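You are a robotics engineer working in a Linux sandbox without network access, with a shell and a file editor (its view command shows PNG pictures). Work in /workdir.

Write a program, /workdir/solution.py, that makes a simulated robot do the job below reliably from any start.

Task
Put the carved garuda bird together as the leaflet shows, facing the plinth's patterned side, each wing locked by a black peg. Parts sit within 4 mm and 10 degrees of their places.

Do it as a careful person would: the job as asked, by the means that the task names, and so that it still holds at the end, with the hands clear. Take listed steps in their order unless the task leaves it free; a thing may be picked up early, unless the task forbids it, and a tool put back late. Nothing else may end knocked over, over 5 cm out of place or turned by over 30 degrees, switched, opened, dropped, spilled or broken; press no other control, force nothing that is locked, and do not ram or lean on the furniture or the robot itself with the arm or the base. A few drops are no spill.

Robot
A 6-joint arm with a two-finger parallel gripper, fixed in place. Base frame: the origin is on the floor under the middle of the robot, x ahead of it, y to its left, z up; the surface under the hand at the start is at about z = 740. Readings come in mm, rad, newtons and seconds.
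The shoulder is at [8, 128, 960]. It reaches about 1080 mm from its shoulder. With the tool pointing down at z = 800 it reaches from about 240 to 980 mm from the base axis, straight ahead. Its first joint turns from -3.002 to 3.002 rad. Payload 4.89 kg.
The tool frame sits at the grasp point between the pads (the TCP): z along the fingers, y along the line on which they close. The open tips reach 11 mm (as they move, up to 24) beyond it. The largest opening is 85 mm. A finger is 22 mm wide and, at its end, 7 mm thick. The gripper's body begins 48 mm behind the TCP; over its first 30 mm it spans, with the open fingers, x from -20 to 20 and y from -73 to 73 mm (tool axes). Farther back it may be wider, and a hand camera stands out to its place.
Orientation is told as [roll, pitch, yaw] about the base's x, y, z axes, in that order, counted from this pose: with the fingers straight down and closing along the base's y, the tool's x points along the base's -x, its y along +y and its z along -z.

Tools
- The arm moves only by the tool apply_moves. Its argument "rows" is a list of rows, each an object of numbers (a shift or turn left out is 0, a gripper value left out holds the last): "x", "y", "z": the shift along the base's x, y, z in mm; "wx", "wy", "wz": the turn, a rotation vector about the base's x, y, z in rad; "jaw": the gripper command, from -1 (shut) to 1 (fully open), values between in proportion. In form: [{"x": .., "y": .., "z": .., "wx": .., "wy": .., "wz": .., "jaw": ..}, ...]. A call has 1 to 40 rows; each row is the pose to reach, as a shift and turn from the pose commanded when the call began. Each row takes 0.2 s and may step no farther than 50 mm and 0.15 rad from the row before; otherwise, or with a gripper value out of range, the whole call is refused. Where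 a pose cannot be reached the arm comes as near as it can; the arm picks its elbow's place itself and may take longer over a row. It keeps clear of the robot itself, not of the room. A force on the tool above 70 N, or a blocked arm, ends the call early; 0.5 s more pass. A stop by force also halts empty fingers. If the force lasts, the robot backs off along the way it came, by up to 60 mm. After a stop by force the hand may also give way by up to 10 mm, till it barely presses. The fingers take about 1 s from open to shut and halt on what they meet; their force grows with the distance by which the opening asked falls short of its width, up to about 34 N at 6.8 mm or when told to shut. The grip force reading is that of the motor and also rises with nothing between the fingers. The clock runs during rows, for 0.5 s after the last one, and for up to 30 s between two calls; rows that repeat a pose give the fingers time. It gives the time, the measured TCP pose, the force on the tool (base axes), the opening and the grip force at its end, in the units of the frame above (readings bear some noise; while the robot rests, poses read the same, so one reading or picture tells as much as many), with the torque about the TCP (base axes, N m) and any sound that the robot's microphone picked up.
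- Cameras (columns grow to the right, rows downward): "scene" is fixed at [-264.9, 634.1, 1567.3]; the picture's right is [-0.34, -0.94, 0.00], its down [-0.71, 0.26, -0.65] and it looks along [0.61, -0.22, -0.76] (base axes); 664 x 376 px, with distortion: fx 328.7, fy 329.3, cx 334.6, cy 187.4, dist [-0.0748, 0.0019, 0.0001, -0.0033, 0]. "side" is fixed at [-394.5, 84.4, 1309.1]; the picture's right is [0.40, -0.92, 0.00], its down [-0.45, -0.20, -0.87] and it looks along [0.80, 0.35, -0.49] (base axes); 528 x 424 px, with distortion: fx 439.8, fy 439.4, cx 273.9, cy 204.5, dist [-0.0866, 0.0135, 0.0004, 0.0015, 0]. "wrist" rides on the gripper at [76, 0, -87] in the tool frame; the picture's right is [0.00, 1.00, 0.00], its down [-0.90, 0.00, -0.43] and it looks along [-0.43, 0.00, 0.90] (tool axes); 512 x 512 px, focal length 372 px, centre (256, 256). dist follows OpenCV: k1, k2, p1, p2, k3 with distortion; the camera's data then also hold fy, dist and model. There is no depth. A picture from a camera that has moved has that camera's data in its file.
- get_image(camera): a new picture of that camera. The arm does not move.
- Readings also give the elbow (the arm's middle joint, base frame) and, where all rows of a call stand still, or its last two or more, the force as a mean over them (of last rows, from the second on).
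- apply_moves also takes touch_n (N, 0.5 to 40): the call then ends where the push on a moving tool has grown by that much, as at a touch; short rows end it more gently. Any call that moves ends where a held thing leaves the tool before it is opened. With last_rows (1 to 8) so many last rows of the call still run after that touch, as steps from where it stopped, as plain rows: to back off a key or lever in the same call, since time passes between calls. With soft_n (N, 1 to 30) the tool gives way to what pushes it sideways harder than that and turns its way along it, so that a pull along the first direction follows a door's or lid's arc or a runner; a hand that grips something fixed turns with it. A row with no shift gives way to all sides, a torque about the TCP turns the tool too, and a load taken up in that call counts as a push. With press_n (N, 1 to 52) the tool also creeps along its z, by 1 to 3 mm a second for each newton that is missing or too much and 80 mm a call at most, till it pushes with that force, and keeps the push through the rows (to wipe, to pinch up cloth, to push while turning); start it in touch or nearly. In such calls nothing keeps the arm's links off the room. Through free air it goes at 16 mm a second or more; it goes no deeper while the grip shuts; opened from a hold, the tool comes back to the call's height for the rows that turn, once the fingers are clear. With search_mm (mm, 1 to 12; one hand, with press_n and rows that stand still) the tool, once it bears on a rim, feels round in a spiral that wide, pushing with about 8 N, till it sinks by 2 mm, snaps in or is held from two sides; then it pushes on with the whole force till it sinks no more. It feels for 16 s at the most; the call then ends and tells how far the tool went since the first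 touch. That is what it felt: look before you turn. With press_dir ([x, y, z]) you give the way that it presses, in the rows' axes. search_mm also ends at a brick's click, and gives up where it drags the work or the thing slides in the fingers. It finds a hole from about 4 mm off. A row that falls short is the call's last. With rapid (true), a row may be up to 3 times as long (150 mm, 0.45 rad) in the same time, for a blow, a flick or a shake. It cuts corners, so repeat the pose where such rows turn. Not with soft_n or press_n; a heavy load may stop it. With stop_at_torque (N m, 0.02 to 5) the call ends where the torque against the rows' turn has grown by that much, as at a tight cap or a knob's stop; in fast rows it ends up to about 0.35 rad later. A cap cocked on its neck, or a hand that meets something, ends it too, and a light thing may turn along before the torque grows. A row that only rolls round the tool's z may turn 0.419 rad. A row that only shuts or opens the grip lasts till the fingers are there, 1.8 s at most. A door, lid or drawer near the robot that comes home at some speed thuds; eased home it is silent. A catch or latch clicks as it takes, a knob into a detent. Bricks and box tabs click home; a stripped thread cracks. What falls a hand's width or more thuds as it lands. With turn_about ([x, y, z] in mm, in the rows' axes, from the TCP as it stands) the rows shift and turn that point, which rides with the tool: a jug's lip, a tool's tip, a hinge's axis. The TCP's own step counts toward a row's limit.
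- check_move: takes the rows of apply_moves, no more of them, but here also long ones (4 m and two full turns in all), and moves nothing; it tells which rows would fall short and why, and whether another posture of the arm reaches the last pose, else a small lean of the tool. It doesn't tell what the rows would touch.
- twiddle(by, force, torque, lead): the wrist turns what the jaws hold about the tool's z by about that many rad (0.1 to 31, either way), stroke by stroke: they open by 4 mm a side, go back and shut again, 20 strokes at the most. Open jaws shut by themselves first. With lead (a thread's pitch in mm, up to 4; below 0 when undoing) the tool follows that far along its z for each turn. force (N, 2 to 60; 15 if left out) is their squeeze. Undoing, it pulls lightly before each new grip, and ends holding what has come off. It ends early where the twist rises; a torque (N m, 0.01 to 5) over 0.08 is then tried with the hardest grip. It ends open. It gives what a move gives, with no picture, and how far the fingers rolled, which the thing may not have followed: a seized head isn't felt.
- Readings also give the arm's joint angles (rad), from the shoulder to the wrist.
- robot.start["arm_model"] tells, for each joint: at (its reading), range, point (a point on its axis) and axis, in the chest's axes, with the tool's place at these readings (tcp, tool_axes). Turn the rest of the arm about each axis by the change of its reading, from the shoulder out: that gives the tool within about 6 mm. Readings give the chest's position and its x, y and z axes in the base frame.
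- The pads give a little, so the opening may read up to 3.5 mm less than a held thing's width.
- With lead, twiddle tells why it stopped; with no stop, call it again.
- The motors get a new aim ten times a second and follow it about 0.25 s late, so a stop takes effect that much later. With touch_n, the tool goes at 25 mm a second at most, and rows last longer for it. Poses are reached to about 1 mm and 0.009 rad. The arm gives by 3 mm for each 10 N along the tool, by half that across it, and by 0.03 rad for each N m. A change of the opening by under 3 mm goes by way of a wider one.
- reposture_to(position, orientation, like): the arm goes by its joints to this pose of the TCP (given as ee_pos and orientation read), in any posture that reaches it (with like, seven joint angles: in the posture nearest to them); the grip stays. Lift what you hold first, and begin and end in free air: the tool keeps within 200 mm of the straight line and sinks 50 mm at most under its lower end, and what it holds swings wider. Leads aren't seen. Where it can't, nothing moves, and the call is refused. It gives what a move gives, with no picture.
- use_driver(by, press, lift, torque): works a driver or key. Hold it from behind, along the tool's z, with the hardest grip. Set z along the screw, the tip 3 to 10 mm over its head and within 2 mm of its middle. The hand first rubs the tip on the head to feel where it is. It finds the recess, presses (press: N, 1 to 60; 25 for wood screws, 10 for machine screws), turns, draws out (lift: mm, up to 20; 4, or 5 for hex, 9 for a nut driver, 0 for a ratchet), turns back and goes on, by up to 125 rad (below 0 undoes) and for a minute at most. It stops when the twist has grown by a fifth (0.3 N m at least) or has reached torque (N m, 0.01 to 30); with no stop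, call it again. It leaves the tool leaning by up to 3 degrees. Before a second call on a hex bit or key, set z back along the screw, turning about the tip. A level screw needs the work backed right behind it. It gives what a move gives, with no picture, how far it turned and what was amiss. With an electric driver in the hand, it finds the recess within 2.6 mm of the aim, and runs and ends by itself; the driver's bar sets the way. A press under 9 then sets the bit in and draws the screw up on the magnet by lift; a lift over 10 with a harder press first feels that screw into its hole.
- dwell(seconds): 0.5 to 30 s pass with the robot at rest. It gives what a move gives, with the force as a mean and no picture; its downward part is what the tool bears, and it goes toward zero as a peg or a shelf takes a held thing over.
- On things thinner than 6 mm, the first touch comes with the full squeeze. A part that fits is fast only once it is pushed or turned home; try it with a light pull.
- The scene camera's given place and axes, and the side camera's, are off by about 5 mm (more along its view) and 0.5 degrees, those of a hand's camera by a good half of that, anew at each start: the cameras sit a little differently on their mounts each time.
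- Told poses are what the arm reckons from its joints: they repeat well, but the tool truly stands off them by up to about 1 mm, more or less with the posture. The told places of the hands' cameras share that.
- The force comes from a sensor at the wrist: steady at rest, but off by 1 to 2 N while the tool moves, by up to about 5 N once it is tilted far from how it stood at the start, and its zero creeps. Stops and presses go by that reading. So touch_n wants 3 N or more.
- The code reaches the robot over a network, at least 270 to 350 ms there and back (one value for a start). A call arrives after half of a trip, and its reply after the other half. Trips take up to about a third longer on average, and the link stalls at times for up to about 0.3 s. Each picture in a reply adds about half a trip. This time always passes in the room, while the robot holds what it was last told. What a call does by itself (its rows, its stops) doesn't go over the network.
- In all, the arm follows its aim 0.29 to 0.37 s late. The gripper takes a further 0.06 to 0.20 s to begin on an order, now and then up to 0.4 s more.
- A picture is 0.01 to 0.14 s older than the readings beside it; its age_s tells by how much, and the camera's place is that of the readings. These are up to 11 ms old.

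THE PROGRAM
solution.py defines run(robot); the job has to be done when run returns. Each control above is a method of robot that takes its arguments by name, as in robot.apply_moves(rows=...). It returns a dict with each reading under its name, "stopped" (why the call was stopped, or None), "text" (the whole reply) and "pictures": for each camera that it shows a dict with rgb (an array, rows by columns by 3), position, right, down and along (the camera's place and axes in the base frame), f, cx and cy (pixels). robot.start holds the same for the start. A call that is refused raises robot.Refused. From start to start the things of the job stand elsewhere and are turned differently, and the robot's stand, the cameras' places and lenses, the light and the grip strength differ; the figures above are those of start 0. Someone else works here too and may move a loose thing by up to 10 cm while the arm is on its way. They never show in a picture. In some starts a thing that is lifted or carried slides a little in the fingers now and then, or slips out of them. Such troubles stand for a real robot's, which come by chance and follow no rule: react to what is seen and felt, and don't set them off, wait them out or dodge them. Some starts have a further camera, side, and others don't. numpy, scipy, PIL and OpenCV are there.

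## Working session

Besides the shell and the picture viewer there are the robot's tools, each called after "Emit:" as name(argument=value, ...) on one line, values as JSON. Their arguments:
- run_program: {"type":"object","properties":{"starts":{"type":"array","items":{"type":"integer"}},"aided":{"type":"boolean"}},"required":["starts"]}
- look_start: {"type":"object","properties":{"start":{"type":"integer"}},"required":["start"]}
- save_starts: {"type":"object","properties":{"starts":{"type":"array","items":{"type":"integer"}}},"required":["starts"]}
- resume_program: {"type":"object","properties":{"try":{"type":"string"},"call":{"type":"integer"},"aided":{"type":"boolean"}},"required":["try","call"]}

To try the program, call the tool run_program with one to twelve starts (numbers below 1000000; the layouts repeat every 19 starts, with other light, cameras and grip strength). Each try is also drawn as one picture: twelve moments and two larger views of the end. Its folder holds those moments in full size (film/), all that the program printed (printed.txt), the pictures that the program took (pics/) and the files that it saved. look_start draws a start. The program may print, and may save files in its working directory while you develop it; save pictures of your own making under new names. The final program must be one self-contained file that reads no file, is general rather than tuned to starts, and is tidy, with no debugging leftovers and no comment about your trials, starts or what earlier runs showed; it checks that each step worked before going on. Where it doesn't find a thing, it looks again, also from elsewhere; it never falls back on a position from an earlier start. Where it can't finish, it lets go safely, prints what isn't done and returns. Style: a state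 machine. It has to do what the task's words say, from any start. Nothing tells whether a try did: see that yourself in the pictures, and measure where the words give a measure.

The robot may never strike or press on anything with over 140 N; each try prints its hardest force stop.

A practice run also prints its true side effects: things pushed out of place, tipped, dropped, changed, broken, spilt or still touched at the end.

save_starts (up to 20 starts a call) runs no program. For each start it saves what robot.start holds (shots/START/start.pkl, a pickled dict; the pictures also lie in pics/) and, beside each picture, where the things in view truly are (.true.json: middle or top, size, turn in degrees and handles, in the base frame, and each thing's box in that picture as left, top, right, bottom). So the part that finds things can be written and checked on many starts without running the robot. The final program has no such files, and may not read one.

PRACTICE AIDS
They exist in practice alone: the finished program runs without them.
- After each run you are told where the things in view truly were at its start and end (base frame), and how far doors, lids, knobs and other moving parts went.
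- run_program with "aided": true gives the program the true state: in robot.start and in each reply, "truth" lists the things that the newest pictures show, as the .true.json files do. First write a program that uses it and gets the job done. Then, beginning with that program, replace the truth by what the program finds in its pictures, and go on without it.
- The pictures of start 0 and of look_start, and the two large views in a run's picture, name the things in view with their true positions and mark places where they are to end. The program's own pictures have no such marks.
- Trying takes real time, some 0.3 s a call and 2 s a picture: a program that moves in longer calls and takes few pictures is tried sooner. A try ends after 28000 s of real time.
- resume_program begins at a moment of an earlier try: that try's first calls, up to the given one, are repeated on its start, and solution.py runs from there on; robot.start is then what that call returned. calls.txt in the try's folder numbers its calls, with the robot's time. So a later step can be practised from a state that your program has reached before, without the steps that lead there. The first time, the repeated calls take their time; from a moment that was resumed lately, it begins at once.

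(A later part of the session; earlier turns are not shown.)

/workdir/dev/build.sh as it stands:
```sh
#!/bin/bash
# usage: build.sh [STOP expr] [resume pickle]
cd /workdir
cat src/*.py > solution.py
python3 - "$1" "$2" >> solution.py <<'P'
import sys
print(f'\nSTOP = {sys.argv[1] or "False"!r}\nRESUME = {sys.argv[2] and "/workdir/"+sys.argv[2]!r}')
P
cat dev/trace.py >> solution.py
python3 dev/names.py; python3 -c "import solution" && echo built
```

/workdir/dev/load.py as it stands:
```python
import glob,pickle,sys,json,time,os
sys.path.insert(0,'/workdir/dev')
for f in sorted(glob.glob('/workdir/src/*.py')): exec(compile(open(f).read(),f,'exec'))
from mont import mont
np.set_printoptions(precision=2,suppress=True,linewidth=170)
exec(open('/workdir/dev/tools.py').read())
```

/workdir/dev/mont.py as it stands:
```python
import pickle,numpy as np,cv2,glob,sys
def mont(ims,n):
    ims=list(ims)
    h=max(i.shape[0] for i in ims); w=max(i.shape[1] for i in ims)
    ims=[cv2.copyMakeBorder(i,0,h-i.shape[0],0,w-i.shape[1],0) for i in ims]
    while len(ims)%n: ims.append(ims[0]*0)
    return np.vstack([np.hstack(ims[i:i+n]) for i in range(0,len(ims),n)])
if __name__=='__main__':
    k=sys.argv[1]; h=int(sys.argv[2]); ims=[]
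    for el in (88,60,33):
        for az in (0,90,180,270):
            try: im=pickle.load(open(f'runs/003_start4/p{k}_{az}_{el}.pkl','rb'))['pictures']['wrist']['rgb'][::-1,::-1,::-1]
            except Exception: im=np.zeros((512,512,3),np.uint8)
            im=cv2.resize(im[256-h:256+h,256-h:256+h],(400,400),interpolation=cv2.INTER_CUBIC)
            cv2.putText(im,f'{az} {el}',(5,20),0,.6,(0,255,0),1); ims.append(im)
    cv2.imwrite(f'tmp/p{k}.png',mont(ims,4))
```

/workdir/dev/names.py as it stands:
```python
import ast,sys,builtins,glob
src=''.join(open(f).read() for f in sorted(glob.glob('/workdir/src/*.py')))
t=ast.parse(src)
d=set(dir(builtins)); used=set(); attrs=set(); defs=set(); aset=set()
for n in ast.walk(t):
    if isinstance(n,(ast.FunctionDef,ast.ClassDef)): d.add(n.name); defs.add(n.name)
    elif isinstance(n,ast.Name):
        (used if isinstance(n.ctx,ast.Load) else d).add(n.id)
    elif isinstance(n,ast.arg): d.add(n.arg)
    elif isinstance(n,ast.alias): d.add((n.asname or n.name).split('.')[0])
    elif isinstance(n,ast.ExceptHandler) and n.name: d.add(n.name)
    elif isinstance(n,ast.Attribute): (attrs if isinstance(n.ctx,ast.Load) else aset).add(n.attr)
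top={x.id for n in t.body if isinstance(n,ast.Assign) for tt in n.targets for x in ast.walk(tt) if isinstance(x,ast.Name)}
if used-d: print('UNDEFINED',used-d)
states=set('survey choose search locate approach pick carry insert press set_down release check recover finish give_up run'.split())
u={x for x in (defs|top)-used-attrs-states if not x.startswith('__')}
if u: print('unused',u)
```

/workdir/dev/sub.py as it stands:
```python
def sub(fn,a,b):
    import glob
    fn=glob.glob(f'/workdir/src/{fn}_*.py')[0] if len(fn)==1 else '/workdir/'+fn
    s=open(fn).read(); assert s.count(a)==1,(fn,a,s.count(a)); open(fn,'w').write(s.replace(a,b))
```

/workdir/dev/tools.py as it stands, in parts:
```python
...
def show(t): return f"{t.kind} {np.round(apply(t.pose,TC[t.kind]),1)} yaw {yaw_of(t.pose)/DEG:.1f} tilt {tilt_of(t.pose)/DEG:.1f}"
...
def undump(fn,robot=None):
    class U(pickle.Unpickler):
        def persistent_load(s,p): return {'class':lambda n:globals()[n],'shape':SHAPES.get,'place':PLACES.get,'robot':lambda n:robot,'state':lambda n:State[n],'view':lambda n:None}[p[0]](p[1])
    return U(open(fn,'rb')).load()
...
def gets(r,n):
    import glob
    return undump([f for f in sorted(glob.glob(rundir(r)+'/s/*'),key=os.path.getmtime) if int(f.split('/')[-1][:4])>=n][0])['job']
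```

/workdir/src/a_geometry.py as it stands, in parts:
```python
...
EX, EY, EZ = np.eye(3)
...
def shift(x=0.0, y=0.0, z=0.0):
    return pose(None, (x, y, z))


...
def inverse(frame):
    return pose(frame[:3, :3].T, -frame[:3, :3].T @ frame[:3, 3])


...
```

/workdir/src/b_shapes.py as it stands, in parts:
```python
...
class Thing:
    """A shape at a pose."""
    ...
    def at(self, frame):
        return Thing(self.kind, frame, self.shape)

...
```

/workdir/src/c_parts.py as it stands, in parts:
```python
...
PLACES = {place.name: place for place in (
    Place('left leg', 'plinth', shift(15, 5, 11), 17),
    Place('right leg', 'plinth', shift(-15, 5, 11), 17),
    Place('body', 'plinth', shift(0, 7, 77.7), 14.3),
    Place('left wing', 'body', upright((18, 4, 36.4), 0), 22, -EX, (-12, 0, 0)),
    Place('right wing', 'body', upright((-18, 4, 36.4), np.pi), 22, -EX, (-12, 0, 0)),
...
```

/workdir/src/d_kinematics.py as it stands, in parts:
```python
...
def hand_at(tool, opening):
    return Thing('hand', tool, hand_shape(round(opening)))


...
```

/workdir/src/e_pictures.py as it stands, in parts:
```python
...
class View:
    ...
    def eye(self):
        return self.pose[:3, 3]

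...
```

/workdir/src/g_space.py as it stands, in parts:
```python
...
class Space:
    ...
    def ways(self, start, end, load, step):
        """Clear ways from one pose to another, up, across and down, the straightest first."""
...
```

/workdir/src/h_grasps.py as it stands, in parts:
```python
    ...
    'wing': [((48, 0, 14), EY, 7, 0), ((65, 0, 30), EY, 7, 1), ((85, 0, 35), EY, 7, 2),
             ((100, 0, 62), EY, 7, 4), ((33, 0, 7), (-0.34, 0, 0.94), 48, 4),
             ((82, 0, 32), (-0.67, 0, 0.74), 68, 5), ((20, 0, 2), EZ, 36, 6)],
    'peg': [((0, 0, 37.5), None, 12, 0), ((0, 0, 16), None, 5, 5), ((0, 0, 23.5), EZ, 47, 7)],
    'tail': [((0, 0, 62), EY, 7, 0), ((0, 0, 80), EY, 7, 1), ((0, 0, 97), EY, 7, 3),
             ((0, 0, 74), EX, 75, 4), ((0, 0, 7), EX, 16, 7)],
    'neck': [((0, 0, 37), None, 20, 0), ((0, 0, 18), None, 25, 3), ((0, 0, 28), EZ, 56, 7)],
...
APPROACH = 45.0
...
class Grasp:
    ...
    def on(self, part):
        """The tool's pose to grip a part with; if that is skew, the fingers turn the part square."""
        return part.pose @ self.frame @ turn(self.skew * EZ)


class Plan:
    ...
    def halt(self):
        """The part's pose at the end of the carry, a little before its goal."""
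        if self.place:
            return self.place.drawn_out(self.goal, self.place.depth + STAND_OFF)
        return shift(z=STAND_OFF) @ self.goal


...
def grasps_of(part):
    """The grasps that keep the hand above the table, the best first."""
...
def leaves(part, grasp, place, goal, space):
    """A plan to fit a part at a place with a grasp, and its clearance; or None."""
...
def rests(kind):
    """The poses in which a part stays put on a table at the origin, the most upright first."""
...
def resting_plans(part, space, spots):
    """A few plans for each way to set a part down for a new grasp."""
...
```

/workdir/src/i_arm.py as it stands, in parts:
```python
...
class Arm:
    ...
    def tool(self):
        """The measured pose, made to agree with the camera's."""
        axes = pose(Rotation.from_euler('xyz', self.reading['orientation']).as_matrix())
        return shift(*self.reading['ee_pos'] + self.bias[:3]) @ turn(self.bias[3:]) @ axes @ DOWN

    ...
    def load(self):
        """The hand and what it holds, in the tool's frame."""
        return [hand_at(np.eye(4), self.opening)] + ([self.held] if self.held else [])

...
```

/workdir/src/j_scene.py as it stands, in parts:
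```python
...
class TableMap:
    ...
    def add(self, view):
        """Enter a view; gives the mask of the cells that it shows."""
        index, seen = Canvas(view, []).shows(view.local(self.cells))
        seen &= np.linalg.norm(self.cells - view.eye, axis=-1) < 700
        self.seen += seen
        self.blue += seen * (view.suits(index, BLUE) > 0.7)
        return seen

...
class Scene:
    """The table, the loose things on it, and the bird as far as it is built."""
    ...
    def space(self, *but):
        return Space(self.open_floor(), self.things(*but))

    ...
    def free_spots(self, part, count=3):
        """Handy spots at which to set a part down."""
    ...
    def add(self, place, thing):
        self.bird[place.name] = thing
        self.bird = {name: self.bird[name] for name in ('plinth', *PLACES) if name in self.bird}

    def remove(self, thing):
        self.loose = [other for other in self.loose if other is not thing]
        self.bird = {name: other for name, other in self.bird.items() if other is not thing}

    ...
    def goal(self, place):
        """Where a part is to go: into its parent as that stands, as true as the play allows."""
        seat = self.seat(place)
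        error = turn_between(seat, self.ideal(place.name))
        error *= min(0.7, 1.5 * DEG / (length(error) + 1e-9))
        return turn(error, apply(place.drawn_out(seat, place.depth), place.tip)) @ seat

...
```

View /workdir/tmp/r.png

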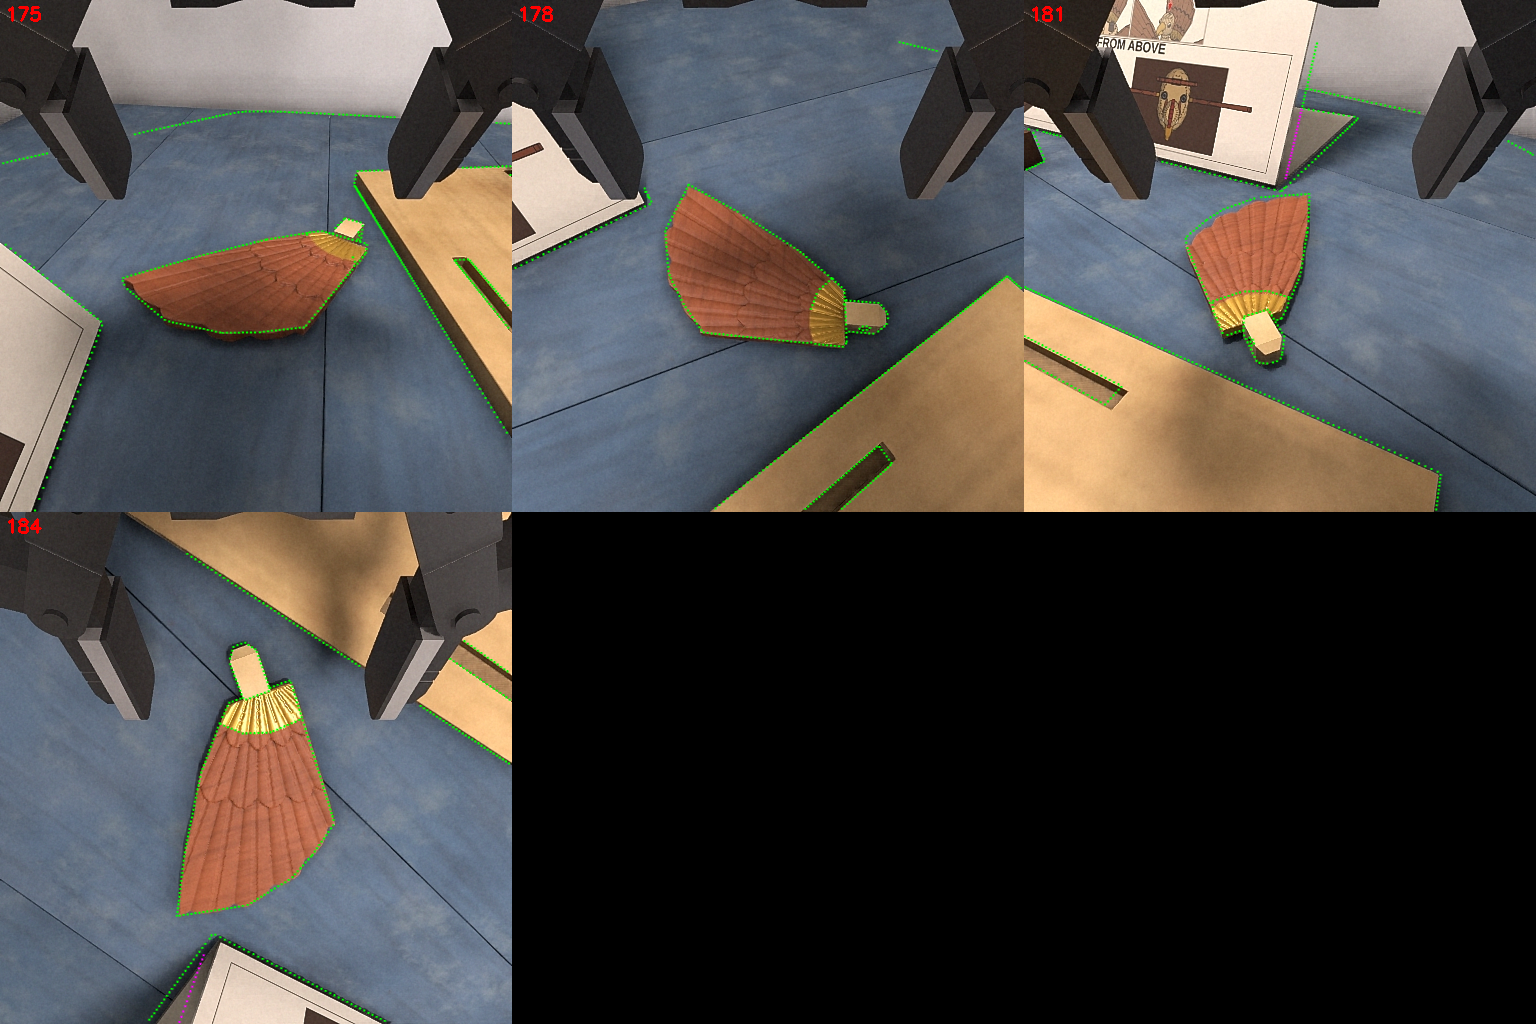

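```bash
cd /workdir && cat dev/t11.py dev/tools.py dev/sub.py; W=200 dev/lg 025_start19 430 545 "^==|^[A-Z_]+:|held|lean|j-1|Error|sight" | head -60
```

```text
exec(open('/workdir/dev/load.py').read())
def true_scene(s,upto):
    sc=Scene(shift(400,350)); seen={}
    for f in glob.glob(f'/workdir/shots/{s}/pics/*.true.json'):
        for t in json.load(open(f))['things']: seen[(t['name'],tuple(t['centre']))]=t
    th=[true_thing(t) for t in seen.values()]
    c=np.vstack([ring(t.shape.radius*.7+70,z,*t.centre[:2],count=8) for t in th for z in (720,740)]); sc.table=Thing('table',np.eye(4),Shape([Solid(c,BLUE)]))
    sc.bird['plinth']=[t for t in th if t.kind=='plinth'][0]; sc.loose=[t for t in th if t.kind!='plinth']
    src=None
    for n,p in PLACES.items():
        c=[t for t in sc.loose if t.kind==p.kind]
        if c: sc.loose.remove(c[0])
        if n==upto: src=c[0] if c else None; break
        sc.bird[n]=Thing(p.kind,sc.seat(p))
    return sc,src
exec(open('/workdir/dev/t18.py').read().split('\n',1)[1].split("if __name__")[0]); FAIL=[]
HOME=shift(400,350,1090)@DOWN
class FakeArm:
    held=None; aim=HOME
    def travel(s,end,space,opening=None):
        ok=any(space.ways(s.aim,end,[hand_at(np.eye(4),85),hand_at(np.eye(4),opening)],45))
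        if ok: s.aim=end
        return ok
    def feel(s,end,*a): s.aim=end; return True
def mkjob(sc,part,place):
    j=Job.__new__(Job); j.arm=FakeArm(); j.scene=sc; j.part=part; j.places=[place]; j.setbacks=0; return j
if __name__=='__main__':
  rng=np.random.default_rng(1)
  for name in sys.argv[2:]:
    place=PLACES[name]; kind=place.kind; R=rests(kind); print(name,[np.round(r[2,:3],1).tolist() for r in R]); res=collections.defaultdict(str); tmax=0
    for i in range(int(sys.argv[1])):
        s=rng.choice([0,1,2,3,4,5,6,7,8,9,11,12,13,15,16,17,18]); sc,src=true_scene(s,name)
        if src is None: continue
        r=i%len(R); sp=sc.space()
        for _ in range(200):
            a=rng.random(); p=src.centre*a+sc.bird['plinth'].centre*(1-a)+rng.normal(size=3)*45; p[2]=740
            for b in sp.boards:
                if b.kind!='leaflet' and b.distance(p[None]+EZ*6)<-5: p[2]=740+b.shape.solids[0].high[2]
            part=Thing(kind,upright(p,rng.random()*7)@R[r])
            if sp.clearance(part.at(shift(z=1)@part.pose))>.5 and sc.table.distance(part.centre[None]*(1,1,0)+730*EZ)<-5: break
        sc.loose.append(part); j=mkjob(sc,part,place); t=time.time(); c=''
        for step in range(6):
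            j.setbacks=step; j.plan=None; j.arm.aim=HOME
            try:
                st=j.approach()
                if st is State.SHOVE:
                    p0=part.pose; j.shove(); part.pose=shift(*(part.pose-p0)[:3,3]*.3)@part.pose; c+='s'
                elif j.plan.place: c+='D' if -(j.plan.goal@j.plan.grasp.frame)[2,2]>.45 else 'H'; c+='b'*int(blindness(j.plan.grasp,place)>4); break
                else: c+='r'; part.pose=j.plan.goal
            except Mishap: c+='X'; FAIL.append(topview(j,266,200)); break
        tmax=max(tmax,time.time()-t); res[r]+=c+' '
    print('   ',dict(res),f'{tmax:.1f}s',flush=True)
  if FAIL: cv2.imwrite(f'/workdir/tmp/f_{sys.argv[2].split()[-1]}.png',mont(FAIL[:18],6))
NAMES={'bird plinth':'plinth','carved bird body':'body','bird leg':'leg','carved wing':'wing','black locking peg':'peg','fan-shaped tail':'tail','bird neck':'neck','beaked bird head':'head','red crest':'crest','leg holder':'leg holder','wing holder':'wing holder','bird leaflet':'leaflet'}
TC={'plinth':(0,0,14),'body':(0,-1,28),'leg':(0,-5,40.5),'wing':(51.5,0,33),'peg':(0,0,23.5),'tail':(0,0,55),'neck':(0,0,28),'head':(0,-10,16),'crest':(0,0,22.5),'leg holder':(0,0,11),'wing holder':(0,0,13),'leaflet':(0,0,132.5)}
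def true_thing(t):
    k=NAMES[t['name']]
    return Thing(k,upright(t['centre'],t['yaw']*DEG)@turn(EX*t['tilt']*DEG)@shift(*-np.array(TC[k],float)))
def show(t): return f"{t.kind} {np.round(apply(t.pose,TC[t.kind]),1)} yaw {yaw_of(t.pose)/DEG:.1f} tilt {tilt_of(t.pose)/DEG:.1f}"
def overlay(view,things,h=256,size=512,c=None,flip=True,hand=False):
    c=np.array([256,256]) if c is None else np.round(c).astype(int); z=size/2/h
    im=cv2.getRectSubPix(view.rgb,(2*h,2*h),(c[0]-.5,c[1]-.5))
    im=np.clip(cv2.resize(im,(size,size),interpolation=cv2.INTER_CUBIC),0,255).astype(np.uint8)[:,:,::-1].copy()
    for t in things:
        o=Outline(t,Canvas(view,[o for o in things if o is not t]),max(1.,4/z))
        for p,same in zip((o.pixels-c+h+.5)*z-.5,o.inside==o.outside): cv2.circle(im,tuple(np.round(p*4).astype(int)),2,(255,0,255) if same else (0,255,0),-1,cv2.LINE_AA,2)
    return im[::-1,::-1].copy() if flip else im
def views4(pat,w=85):
    D=pickle.load(open('/workdir/tmp/delta4.pkl','rb')); V=[]
    for fn in sorted(glob.glob(pat)):
        d=pickle.load(open(fn,'rb')); v=View(d['pictures']['wrist'],d.get('last',{}).get('width',w),CAMERA_MOUNT@D,np.array([0,.03])); v.name=fn; v.truth=d.get('truth'); V.append(v)
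    return V
TAB=Thing('table',np.eye(4),Shape([box(BLUE,(-400,1200),(100,900),(700,740))]))
def grid(c,r,s=5): 
    a=np.arange(-r,r+1,s); return np.stack(np.meshgrid(a,a),-1).reshape(-1,2)+np.array(c[:2],float)
import inspect
def pfit(fn,sets,prior=1.5,reaches=(5,3,3,2,2,2),others=(),verbose=True):
    """sets: [(views,pose)]"""
    sig=inspect.signature(fn).parameters; names=list(sig); p0=np.array([float(sig[n].default) for n in names]); n=len(p0)
    nv=sum(len(s[0]) for s in sets); x=np.zeros(n+6*len(sets)+2*nv)
    spread=np.r_[np.full(n,prior),np.tile([9,9,9,.2,.2,.2],len(sets)),np.full(2*nv,.3)]
    BB=[[Canvas(v,[TAB,*(s[2] if len(s)>2 else others)]) for v in s[0]] for s in sets]
    for reach in reaches:
        S=fn(*(p0+x[:n])); E=np.vstack([p.ends for p in S.pieces]); EC=np.concatenate([[p.colour]*len(p.ends) for p in S.pieces]); dE=[]
        for k in range(n):
            S2=fn(*(p0+x[:n]+.02*np.eye(n)[k]))
            def near(p,q):
                d=q.vertices[np.linalg.norm(p.ends[:,:,None]-q.vertices,axis=3).argmin(2)]-p.ends
                return d*(np.linalg.norm(d,axis=2,keepdims=True)<.1)/.02
            dE.append(np.vstack([near(p,q) for p,q in zip(S.pieces,S2.pieces)]))
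        dE=np.array(dE).reshape(n,len(E),2,3); R,O,W=[],[],[]; j=0; ths=[]
        for i,(s,B) in enumerate(zip(sets,BB)):
            g=Guess(Thing(fn.__name__,s[1],S),frame=shift(*s[1][:3,3])); c=x[n+6*i:][:6]; th=g.moved(c); ths.append(th)
            for b in B:
                o=Outline(th,b,2.); off,sure=o.measure(reach); r=o.rates(apply(g.frame,c[:3])); P=apply(inverse(th.pose),o.points)
                d=E[:,1]-E[:,0]; a=np.clip(((P[:,None]-E[:,0])*d).sum(2)/(d*d).sum(1),0,1); e=(np.linalg.norm(E[:,0]+a[...,None]*d-P[:,None],axis=2)+(EC!=o.inside[:,None])).argmin(1); a=a[np.arange(len(e)),e][:,None]
                J=np.zeros((len(P),len(x))); J[:,:n]=np.einsum('knd,nd->nk',dE[:,e,0]*(1-a)+dE[:,e,1]*a,r[:,:3]@th.pose[:3,:3]); J[:,n+6*i:n+6*i+6]=r; q=n+6*len(sets)+2*j; J[:,q:q+2]=o.normals; j+=1
                R.append(J);O.append(off-o.normals@x[q:q+2]);W.append(sure)
        O=np.concatenate(O);W=np.concatenate(W); x+=robust_step(np.vstack(R),O,W*4,reach/3,x,spread)
    if verbose: print(fn.__name__,'res',np.median(abs(O[W>.5])).round(2),','.join(f'{k}={v:.2f}' for k,v in zip(names,p0+x[:n])),[show(t) for t in ths if t.kind in TC])
    return ths
import pickle
def _pid(o):
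    if isinstance(o,type) and globals().get(o.__name__) is o and o.__name__ not in('Rotation',): return ('class',o.__name__)
    if isinstance(o,Shape):
        for k,s in SHAPES.items():
            if s is o: return ('shape',k)
    if isinstance(o,Place) and o.name in PLACES: return ('place',o.name)
    if type(o).__name__=='Tap': return ('robot',0)
    if isinstance(o,enum.Enum): return ('state',o.name)
    if isinstance(o,View): return ('view',0)
def dump(o,fn):
    class P(pickle.Pickler):
        def persistent_id(s,o): return _pid(o)
    with open(fn,'wb') as f: P(f).dump(o)
def undump(fn,robot=None):
    class U(pickle.Unpickler):
        def persistent_load(s,p): return {'class':lambda n:globals()[n],'shape':SHAPES.get,'place':PLACES.get,'robot':lambda n:robot,'state':lambda n:State[n],'view':lambda n:None}[p[0]](p[1])
    return U(open(fn,'rb')).load()
def rundir(r):
    import glob
    return sorted(glob.glob(f'/workdir/runs/*{r}' if '_' in str(r) else f'/workdir/runs/{int(r):03d}_*'))[-1]
def getv(r,n,mount=None):
    d=undump(f'{rundir(r)}/v/{n:04d}.pkl'); p=d['pic']; p['rgb']=cv2.imdecode(p['rgb'],1)
    v=View(p,d['opening'],d['mount'] if mount is None else mount,d['cast']); v.job=d['job']; v.truth=d['truth']; v.n=n
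    return v
def vnums(r):
    import os
    return sorted(int(f[:4]) for f in os.listdir(rundir(r)+'/v'))
def gets(r,n):
    import glob
    return undump([f for f in sorted(glob.glob(rundir(r)+'/s/*'),key=os.path.getmtime) if int(f.split('/')[-1][:4])>=n][0])['job']
def sub(fn,a,b):
    import glob
    fn=glob.glob(f'/workdir/src/{fn}_*.py')[0] if len(fn)==1 else '/workdir/'+fn
    s=open(fn).read(); assert s.count(a)==1,(fn,a,s.count(a)); open(fn,'w').write(s.replace(a,b))
== CHOOSE tail #438 clock 839.4 cpu 104 real 880
== LOCATE tail #438 clock 839.4 cpu 104 real 880
== APPROACH tail #447 clock 853.0 cpu 105 real 890
 None w75 open 85/85 lift 25 cost 11.2 short 0.0 tcp [ 0. 15.87 71.57] z [ 0. -0.71 0.71] y [-1. 0. 0.] lean 49/45
 tail w75 open 85/85 lift 25 cost 10.0 short 0 tcp [ 0. 15.87 76.43] z [ 0. -0.71 -0.71] y [1. 0. 0.] lean 45/45
== PICK tail #449 clock 863.4 cpu 108 real 897
 #452 move 1 [0. 0. 0.] j-1.0 tNone -> [721.2, 440.9, 788.1] F[0.9, -1.5, 5.0] w75.2 
== CARRY tail #453 clock 869.9 cpu 108 real 902
== SET_DOWN tail #456 clock 881.2 cpu 108 real 909
 held 0.56 0.3s tail [ 10.6 450.4 769.4] yaw 89.9 tilt 91.3 | err [0.6 0.4 1.4] tyaw -90 ttilt 91
== RELEASE tail #459 clock 887.9 cpu 109 real 914
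== LOCATE tail #461 clock 892.4 cpu 109 real 916
== APPROACH tail #470 clock 910.2 cpu 109 real 926
 None w75 open 85/85 lift 25 cost 9.1 short 0.0 tcp [ 0. -12.94 64.5 ] z [0. 1. 0.] y [-1. 0. 0.] lean 2/1
 tail w75 open 85/85 lift 25 cost 10.0 short 0 tcp [ 0. -15.87 76.43] z [ 0. 0.71 -0.71] y [-1. 0. 0.] lean 45/45
== PICK tail #472 clock 915.4 cpu 110 real 929
 #475 move 1 [0. 0. 0.] j-1.0 tNone -> [19.3, 451.1, 756.9] F[0.9, 0.1, 1.7] w74.2 
== CARRY tail #476 clock 921.8 cpu 110 real 933
== SET_DOWN tail #479 clock 927.7 cpu 110 real 936
 held 1.15 0.1s tail [-89.3 529.8 767.9] yaw -89.7 tilt 90.3 | err [-0.3 1.8 -0.1] tyaw -90 ttilt 90
== RELEASE tail #482 clock 933.9 cpu 110 real 941
== LOCATE tail #484 clock 938.4 cpu 110 real 942
== APPROACH tail #493 clock 951.3 cpu 111 real 951
 tail w75 open 85/85 lift 25 cost 10.0 short 0 tcp [ 0. -15.87 76.43] z [ 0. 0.71 -0.71] y [-1. 0. 0.] lean 45/45
== PICK tail #495 clock 957.4 cpu 111 real 954
 #498 move 1 [0. 0. 0.] j-1.0 tNone -> [-67.2, 529.9, 759.8] F[2.7, 2.1, 3.4] w75.5 
== CARRY tail #499 clock 964.1 cpu 111 real 959
== INSERT tail #502 clock 974.4 cpu 111 real 965
 held 0.98 0.3s tail [428.6 562. 953.7] yaw 5.0 tilt 0.3 | err [ 0.6 1. -0.3] tyaw 5 ttilt 0
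 sight 0.7s out 24.9 gap 38.9 tipoff [ 1.57 1.12 38.95] ang 0.4 inhand [-0.1 -0.07 0.4 ] [-0. -0.6 -0. ]
 held 0.94 0.2s tail [427.2 561.2 934.9] yaw 5.4 tilt 0.1 | err [ 0.2 1.2 -0.1] tyaw 5 ttilt 1
 sight 0.5s out 6.1 gap 20.1 tipoff [-0.02 0.84 20.09] ang 0.2 inhand [-0.1 0. 0.4] [-0. -0.6 0. ]
 held 0.90 0.1s tail [426.8 561.7 929. ] yaw 5.4 tilt 3.9 | err [0.8 0.7 0. ] tyaw 6 ttilt 3
 sight 0.5s out 0.3 gap 14.3 tipoff [-0.75 5.03 14.35] ang 3.9 inhand [-0.41 -0.08 0.39] [-0. -4.2 -0. ]
 held 0.88 0.2s tail [427.6 561.2 935. ] yaw 5.4 tilt 3.7 | err [0.6 1.2 0. ] tyaw 6 ttilt 3
 sight 0.5s out 6.4 gap 20.4 tipoff [ 0.33 4.45 20.45] ang 3.7 inhand [-0.48 -0.08 0.46] [-0. -4.2 -0. ]
 held 0.88 0.2s tail [426.7 562.2 928.8] yaw 5.0 tilt 3.7 | err [-0.3 0.2 -0.2] tyaw 5 ttilt 3
 sight 0.5s out 0.1 gap 14.1 tipoff [ 0.14 4.41 14.15] ang 3.7 inhand [-0.79 -0.15 0.27] [-0. -8.2 -0. ]
 held 0.85 0.2s tail [427. 561.8 935.7] yaw 5.0 tilt 4.0 | err [0. 0.8 0.7] tyaw 5 ttilt 3
 sight 0.5s out 7.1 gap 21.1 tipoff [-0.25 5.2 21.06] ang 3.9 inhand [-0.86 -0.08 0.34] [-0. -8. -0.]
 held 0.93 0.2s tail [427. 562. 914.7] yaw 5.6 tilt 1.3 | err [ 0. 1. -0.3] tyaw 6 ttilt 0
 sight 0.6s out -14.0 gap 0.0 tipoff [-0.02 2.22 0.04] ang 1.5 inhand [-0.79 -0.08 0.27] [-0. -8.8 -0. ]
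== PRESS tail #515 clock 993.6 cpu 115 real 986
== RELEASE tail #515 clock 993.6 cpu 115 real 986
== CHECK tail #518 clock 1000.4 cpu 115 real 991
== CHOOSE tail #524 clock 1006.4 cpu 116 real 996
== LOCATE neck #524 clock 1006.4 cpu 116 real 996
== APPROACH neck #533 clock 1022.0 cpu 118 real 1005
 neck w20 open 44/36 lift 25 cost 0.6 short 0 tcp [-7.71 0. 50.36] z [ 0.5 -0. -0.87] y [0. 1. 0.] lean 30/30
== PICK neck #535 clock 1030.5 cpu 119 real 1009
 #538 move 1 [0. 0. 0.] j-1.0 tNone -> [506.5, 308.4, 790.6] F[-1.4, 1.4, -0.1] w19.5 
== CARRY neck #539 clock 1036.6 cpu 119 real 1013
== INSERT neck #542 clock 1045.8 cpu 119 real 1019
 held 0.87 0.4s neck [432. 514.4 926.5] yaw 95.4 tilt 0.1 | err [-0. 0.4 0.5] tyaw 94 ttilt 0
 sight 0.8s out 24.7 gap 37.5 tipoff [-0.23 0.17 37.46] ang 0.1 inhand [0. 0. 0.] [ 0. -0. 0.]
 held 0.93 0.4s neck [432. 514.6 908.1] yaw 95.4 tilt 0.1 | err [0. 0.6 0.1] tyaw 94 ttilt 0
 sight 0.8s out 6.3 gap 19.1 tipoff [-0.02 -0.62 19.05] ang 0.2 inhand [0. 0. 0.] [-0. -0. 0.]
```

```bash
cd /workdir && python3 - <<'E'
exec(open('dev/sub.py').read())
sub('h',"""((100, 0, 62), EY, 7, 4), ((33, 0, 7), (-0.34, 0, 0.94), 48, 4),
             ((82, 0, 32), (-0.67, 0, 0.74), 68, 5), ((20, 0, 2), EZ, 36, 6)],""","""((100, 0, 62), EY, 7, 4), ((66, 0, 15), (-0.54, 0, 0.84), 68, 4),
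             ((1, 0, 0), EZ, 12, 3)],""")
sub('h',"((0, 0, 74), EX, 75, 4)","((0, 0, 78), EX, 75, 4)")
E
python3 dev/t11.py 24 "left wing" & python3 dev/t11.py 24 "right wing"; wait; python3 - <<'E'
import json,glob
for s in range(19):
    seen={}
    for f in glob.glob(f'/workdir/shots/{s}/pics/*.true.json'):
        for t in json.load(open(f))['things']: seen[t['name']]=t
    import numpy as np
    if 'bird plinth' in seen:
        p=seen['bird plinth']; c=np.array(p['centre'][:2]); a=np.radians(p['yaw']); R=np.array([[np.cos(a),np.sin(a)],[-np.sin(a),np.cos(a)]])
        print(s,c,p['yaw'],'base in plinth frame',np.round(R@(np.array([60,0])-c)),*[(n[:9],np.round(R@(np.array(seen[n]['centre'][:2])-c)).tolist()) for n in ('bird leaflet','wing holder','leg holder') if n in seen])
E
```

```text
right wing [[-0.0, 0.0, 1.0], [-0.8, 0.0, 0.7], [-0.0, -1.0, 0.0], [-0.0, 1.0, 0.0], [0.6, 0.0, -0.8]]
    {0: 'D D D D D ', 1: 'Db sD D D D ', 2: 'sssrrD srD sssrD srD rrrD ', 3: 'srrD rD rrD rrrD rrD ', 4: 'rrrrrr ssrrrr rrrrrr rrrrrr '} 40.2s
left wing [[-0.0, 0.0, 1.0], [-0.8, 0.0, 0.7], [-0.0, -1.0, 0.0], [-0.0, 1.0, 0.0], [0.6, 0.0, -0.8]]
    {0: 'D D D D D ', 1: 'D sD sssX ssssss X ', 2: 'rD ssssss rD srrD srD ', 3: 'ssssss ssssss rrrD rrD rD ', 4: 'rrrrrr rrrrrr rD rrrrrr '} 63.5s
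0 [429. 527.] 5.0 base in plinth frame [-414. -493.] ('wing hold', [313.0, -118.0])
1 [512. 446.] -9.0 base in plinth frame [-377. -511.] ('wing hold', [298.0, -23.0])
2 [462. 542.] 6.0 base in plinth frame [-456. -497.]
3 [582. 461.] -3.0 base in plinth frame [-497. -488.] ('leg holde', [-258.0, 12.0])
4 [370. 517.] -9.0 base in plinth frame [-225. -559.] ('bird leaf', [-36.0, 194.0]) ('leg holde', [-231.0, -29.0])
5 [405. 482.] -9.0 base in plinth frame [-265. -530.]
6 [511. 517.] -9.0 base in plinth frame [-365. -581.] ('bird leaf', [-11.0, 274.0]) ('leg holde', [-253.0, 13.0])
7 [370. 517.] -9.0 base in plinth frame [-225. -559.]
8 [432. 392.] 8.0 base in plinth frame [-423. -336.] ('bird leaf', [85.0, 219.0]) ('leg holde', [-242.0, 57.0])
9 [547. 411.] -9.0 base in plinth frame [-417. -482.] ('wing hold', [303.0, -19.0]) ('leg holde', [-274.0, 21.0])
10 [623. -45.] -50.0 base in plinth frame [-396. -402.] ('wing hold', [325.0, 9.0]) ('leg holde', [-238.0, 37.0])
11 [492. 356.] 132.0 base in plinth frame [ 25. 559.] ('bird leaf', [213.0, -276.0]) ('leg holde', [311.0, 90.0])
12 [512. 376.] -9.0 base in plinth frame [-388. -442.] ('bird leaf', [17.0, 264.0]) ('leg holde', [-248.0, 12.0])
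13 [405. 552.] -9.0 base in plinth frame [-254. -599.] ('leg holde', [-242.0, 13.0])
14 [577.  54.] -54.0 base in plinth frame [-260. -450.] ('leg holde', [-209.0, -15.0])
15 [480. 423.] -31.0 base in plinth frame [-142. -579.] ('wing hold', [321.0, 69.0])
16 [441. 517.] -9.0 base in plinth frame [-295. -570.] ('wing hold', [254.0, -34.0])
17 [370. 446.] -9.0 base in plinth frame [-236. -489.] ('leg holde', [-269.0, 35.0])
18 [412. 512.] 8.0 base in plinth frame [-420. -458.] ('bird leaf', [96.0, 202.0]) ('leg holde', [-244.0, 32.0])
```

```bash
cd /workdir && cat > dev/t20.py <<'E'
__name__='x'
exec(open('/workdir/dev/t11.py').read())
for r in sorted(glob.glob('runs/02[345]_*')):
    r=r[5:]; out=[]
    fs=sorted(glob.glob(f'runs/{r}/s/*APPROACH.pkl'))
    for f in fs:
        j=undump(f)['job']
        if j.part.kind=='wing': break
    else: continue
    sc=j.scene
    if not hasattr(sc,'own_place'): sc.own_place=Scene(shift(500,330)).own_place
    sc.remove(j.part); sp=sc.space()
    for name in ('left wing','right wing'):
        place=PLACES[name]
        for face in (2,3):
            part=Thing('wing',shift(400,300,740)@rests('wing')[face]); ok=set()
            for g in grasps_of(part):
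                if g.width==68 and leaves(part,g,place,sc.goal(place),sp):
                    ok.add(int(round(np.degrees(np.arcsin(-g.frame[:3,2]@np.array([.84,0,.54]))))))
            out.append(f'{name[0]}{face}:{min(ok) if ok else ""}..{max(ok) if ok else ""}({len(ok)})')
    print(r,*out)
E
python3 dev/t20.py
```

```text
023_start2 l2:30..60(3) l3:..(0) r2:45..45(1) r3:30..60(3)
023_start7 l2:60..60(1) l3:..(0) r2:60..60(1) r3:45..45(1)
024_start10 l2:30..30(1) l3:..(0) r2:45..45(1) r3:60..60(1)
024_start11 l2:60..60(1) l3:30..45(2) r2:45..60(2) r3:45..60(2)
024_start13 l2:45..45(1) l3:..(0) r2:45..60(2) r3:30..60(3)
024_start14 l2:30..60(3) l3:60..60(1) r2:45..60(2) r3:60..60(1)
024_start16 l2:..(0) l3:..(0) r2:45..60(2) r3:30..60(3)
024_start8 l2:30..60(3) l3:..(0) r2:30..45(2) r3:..(0)
025_start12 l2:30..45(2) l3:..(0) r2:45..45(1) r3:45..60(2)
025_start15 l2:45..60(2) l3:..(0) r2:..(0) r3:30..45(2)
025_start18 l2:30..60(3) l3:..(0) r2:45..45(1) r3:30..60(3)
025_start19 l2:30..60(3) l3:..(0) r2:45..45(1) r3:30..60(3)
025_start20 l2:45..60(2) l3:..(0) r2:45..60(2) r3:30..60(3)
025_start22 l2:45..45(1) l3:..(0) r2:45..45(1) r3:30..60(3)
025_start24 l2:45..60(2) l3:..(0) r2:60..60(1) r3:45..60(2)
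025_start25 l2:..(0) l3:..(0) r2:45..60(2) r3:30..60(3)
025_start33 l2:30..60(3) l3:60..60(1) r2:45..60(2) r3:60..60(1)
025_start4 l2:45..60(2) l3:..(0) r2:60..60(1) r3:30..45(2)
025_start9 l2:..(0) l3:..(0) r2:45..45(1) r3:30..60(3)
```

```bash
cd /workdir && ls runs/025_start18/s | sed -n 18,32p; dev/build.sh "job.setbacks>5 or 'left wing' in job.scene.bird or 'right wing' in job.scene.bird" runs/025_start18/s/0181_APPROACH.pkl
```

```text
0105_RELEASE.pkl
0107_CHECK.pkl
0113_CHOOSE.pkl
0113_LOCATE.pkl
0122_APPROACH.pkl
0124_PICK.pkl
0128_CARRY.pkl
0131_INSERT.pkl
0136_PRESS.pkl
0136_RELEASE.pkl
0138_CHECK.pkl
0144_CHOOSE.pkl
0144_LOCATE.pkl
0153_APPROACH.pkl
0155_PICK.pkl
unused {'shove'}
built
```

Emit:
resume_program(try="025_start18", call=181, aided=true)

```text
start 18: the program ran to its end; ended at 512 s after 58 calls; force stops 0; side effects: none; picture: runs/026_start18/film.png
truly, at the start (base frame, mm): bird plinth middle [412.0, 512.0, 754.0], turned 8.0 degrees; carved bird body middle [329.0, 306.0, 768.0], turned 166.0 degrees; bird leg middle [180.0, 395.0, 780.0], turned 109.0 degrees; carved wing middle [683.0, 449.0, 793.0], turned -176.0 degrees; black locking peg middle [-35.0, 570.0, 746.0], turned -64.0 degrees; bird leg middle [135.0, 337.0, 780.0], turned -127.0 degrees; carved wing middle [789.0, 362.0, 793.0], turned 4.0 degrees; black locking peg middle [104.0, 413.0, 746.0], turned -140.0 degrees; fan-shaped tail middle [641.0, 346.0, 807.0], turned 4.0 degrees; bird neck middle [22.0, 372.0, 768.0], turned 52.0 degrees; beaked bird head middle [571.0, 276.0, 756.0], turned -107.0 degrees; red crest middle [213.0, 437.0, 773.0], turned -27.0 degrees; leg holder middle [166.0, 510.0, 751.0], turned -27.0 degrees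; bird leaflet middle [479.0, 725.0, 873.0], turned 3.0 degrees
truly, at the end (base frame, mm): bird plinth middle [412.0, 512.0, 754.0], turned 8.0 degrees; carved bird body middle [412.0, 519.0, 846.0], turned 8.0 degrees; bird leg middle [427.0, 514.0, 791.0], turned 8.0 degrees; carved wing middle [860.0, 642.0, 745.0], turned 143.0 degrees; black locking peg middle [-35.0, 570.0, 746.0], turned -64.0 degrees; bird leg middle [398.0, 510.0, 791.0], turned 8.0 degrees; carved wing middle [789.0, 362.0, 793.0], turned 4.0 degrees; black locking peg middle [104.0, 413.0, 746.0], turned -140.0 degrees; fan-shaped tail middle [641.0, 346.0, 807.0], turned 4.0 degrees; bird neck middle [22.0, 372.0, 768.0], turned 52.0 degrees; beaked bird head middle [571.0, 276.0, 756.0], turned -107.0 degrees; red crest middle [213.0, 437.0, 773.0], turned -27.0 degrees; wing holder middle [727.0, 403.0, 753.0], turned 4.0 degrees; bird leaflet middle [479.0, 725.0, 873.0], turned 3.0 degrees
END LOCATE undone ['left wing', 'right wing', 'left peg', 'right peg', 'tail', 'neck', 'head', 'crest'] clock 511.7 cpu 9 real 65 MB 200
```

```bash
cd /workdir && W=200 dev/lg 026_start18 0 999 "^==|^[A-Z_]+:|held|lean|j-1|Error|sight|locate" | head -60; python3 dev/t18.py 025_start18 181
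```

```text
== APPROACH wing #181 clock 0 cpu 0 real 0
 None w12 open 20/28 lift 25 cost 4.2 short 0.0 tcp [-4. 20.64 0. ] z [ 0. -1. 0.] y [ 0. 0. -1.] lean 1/2
== SHOVE wing #181 clock 0 cpu 3 real 2
 #183 move 16 [-95.7 17.5 -23.8] j-1.0 tNone -> [679.3, 527.9, 810.9] F[0.1, 0.2, 0.5] w2.5 
== LOCATE wing #186 clock 394.7 cpu 3 real 10
 like 0.85 [locate] wing [786. 588.7 745. ] yaw 131.0 tilt 90.3 | err [ 2. -0.3 0. ] tyaw 131 ttilt 90
 like 0.85 [locate] wing [786. 588.7 745. ] yaw 131.0 tilt 90.5 | err [ 2. -0.3 -0. ] tyaw 131 ttilt 90
== APPROACH wing #195 clock 408.0 cpu 4 real 17
 None w12 open 36/28 lift 25 cost 4.2 short 0.0 tcp [-4. 20.64 0. ] z [ 0. -1. 0.] y [ 0. 0. -1.] lean 1/2
== SHOVE wing #195 clock 408.0 cpu 5 real 19
 #197 move 10 [-25. -42.6 -34.7] j-1.0 tNone -> [713.0, 553.6, 811.3] F[-1.9, 0.1, 1.4] w2.0 
== LOCATE wing #200 clock 425.2 cpu 5 real 24
 like 0.75 [locate] wing [824.6 626.4 745.1] yaw 136.0 tilt 89.9 | err [ 0.6 -1.6 0.1] tyaw 137 ttilt 90
 like 0.85 [locate] wing [824.8 627.5 745.3] yaw 136.9 tilt 90.4 | err [ 0.8 -0.5 0.3] tyaw 137 ttilt 90
== APPROACH wing #209 clock 442.4 cpu 6 real 33
== SHOVE wing #209 clock 442.4 cpu 6 real 33
 #211 move 15 [-73.5 55.7 -23. ] j-1.0 tNone -> [728.8, 610.7, 810.6] F[-1.6, 0.8, 1.9] w2.0 
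== LOCATE wing #214 clock 457.6 cpu 6 real 40
 like 0.85 [locate] wing [841.6 634.4 745.3] yaw 139.7 tilt 90.3 | err [ 1.6 -0.6 0.3] tyaw 140 ttilt 90
 like 0.85 [locate] wing [841.6 634.4 745.3] yaw 139.7 tilt 90.3 | err [ 1.6 -0.6 0.3] tyaw 140 ttilt 90
== APPROACH wing #223 clock 476.1 cpu 7 real 49
== SHOVE wing #223 clock 476.1 cpu 7 real 50
 #225 move 5 [-34. -10.9 -23.1] j-1.0 tNone -> [794.7, 559.5, 810.9] F[-1.1, 0.4, 0.8] w2.8 
== LOCATE wing #228 clock 489.2 cpu 8 real 55
 like 0.86 [locate] wing [843.9 653.2 745.1] yaw 145.0 tilt 90.5 | err [ 0.9 -0.8 0.1] tyaw 145 ttilt 90
 like 0.86 [locate] wing [843.8 653.2 745.2] yaw 145.0 tilt 90.5 | err [ 0.8 -0.8 0.2] tyaw 145 ttilt 90
== APPROACH wing #234 clock 495.4 cpu 8 real 58
== SHOVE wing #234 clock 495.4 cpu 8 real 59
 #236 move 21 [-39.9 39.8 -34.8] j-1.0 tNone -> [750.9, 664.0, 799.8] F[-0.7, 0.8, 0.4] w1.5 
== LOCATE wing #239 clock 511.7 cpu 9 real 65
025_start18 wing [743.2 564.7 745.1] yaw 144.1 tilt 90.2 76 reach 62 clear 70 takes 20
```

```bash
cd /workdir && cat > tmp/d.py <<'E'
exec(open('/workdir/dev/load.py').read())
for r,n in (('025_start18',181),('026_start18',195),('026_start18',209)):
    j=gets(r,n); part=j.part; sp=j.scene.space(part); S=j.scene.free_spots(part); print(S, j.setbacks)
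    D=resting_plans(part,sp,S)
    for plan in D:
        g=plan.grasp; tool=g.on(part); load=[hand_at(np.eye(4), g.width), part.at(inverse(g.frame))]
        print(g.width,g.frame[:3,2],show(part.at(plan.goal)),any(sp.ways(shift(z=g.lift)@tool,plan.halt()@g.frame,load,30)), any(j.scene.space().ways(j.arm.aim,tool@shift(z=-APPROACH),[hand_at(np.eye(4),85),hand_at(np.eye(4),g.opening)],45)))
E
python3 tmp/d.py; python3 dev/t18.py 025_start18 181 026_start18 195
```

```text
[array([-10., 730., 740.]), array([430., 330., 740.]), array([110., 770., 740.])] 1
12 [ 0. -1.  0.] wing [ -9.6 729.8 744.9] yaw -135.0 tilt 90.0 True True
12 [ 0. -1.  0.] wing [-10.2 729.6 744.9] yaw 135.0 tilt 90.0 False True
12 [ 0. -1.  0.] wing [429.9 330.4 744.9] yaw 0.0 tilt 90.0 True True
12 [ 0. -1.  0.] wing [ -9.8 730.4 744.9] yaw -45.0 tilt 90.0 False True
[array([-10., 730., 740.]), array([430., 330., 740.]), array([110., 770., 740.])] 2
12 [ 0. -1.  0.] wing [ -9.9 729.6 744.9] yaw 180.0 tilt 90.0 False True
12 [ 0. -1.  0.] wing [-10.2 729.6 744.9] yaw 135.0 tilt 90.0 False True
12 [ 0. -1.  0.] wing [429.9 330.4 744.9] yaw 0.0 tilt 90.0 False True
12 [ 0. -1.  0.] wing [ -9.8 730.4 744.9] yaw -45.0 tilt 90.0 False True
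[array([-10., 730., 740.]), array([110., 770., 740.]), array([430., 330., 740.])] 3
025_start18 wing [743.2 564.7 745.1] yaw 144.1 tilt 90.2 76 reach 62 clear 70 takes 20
026_start18 wing [786.  588.7 745. ] yaw 131.0 tilt 90.5 76 reach 52 clear 68 takes 14
```

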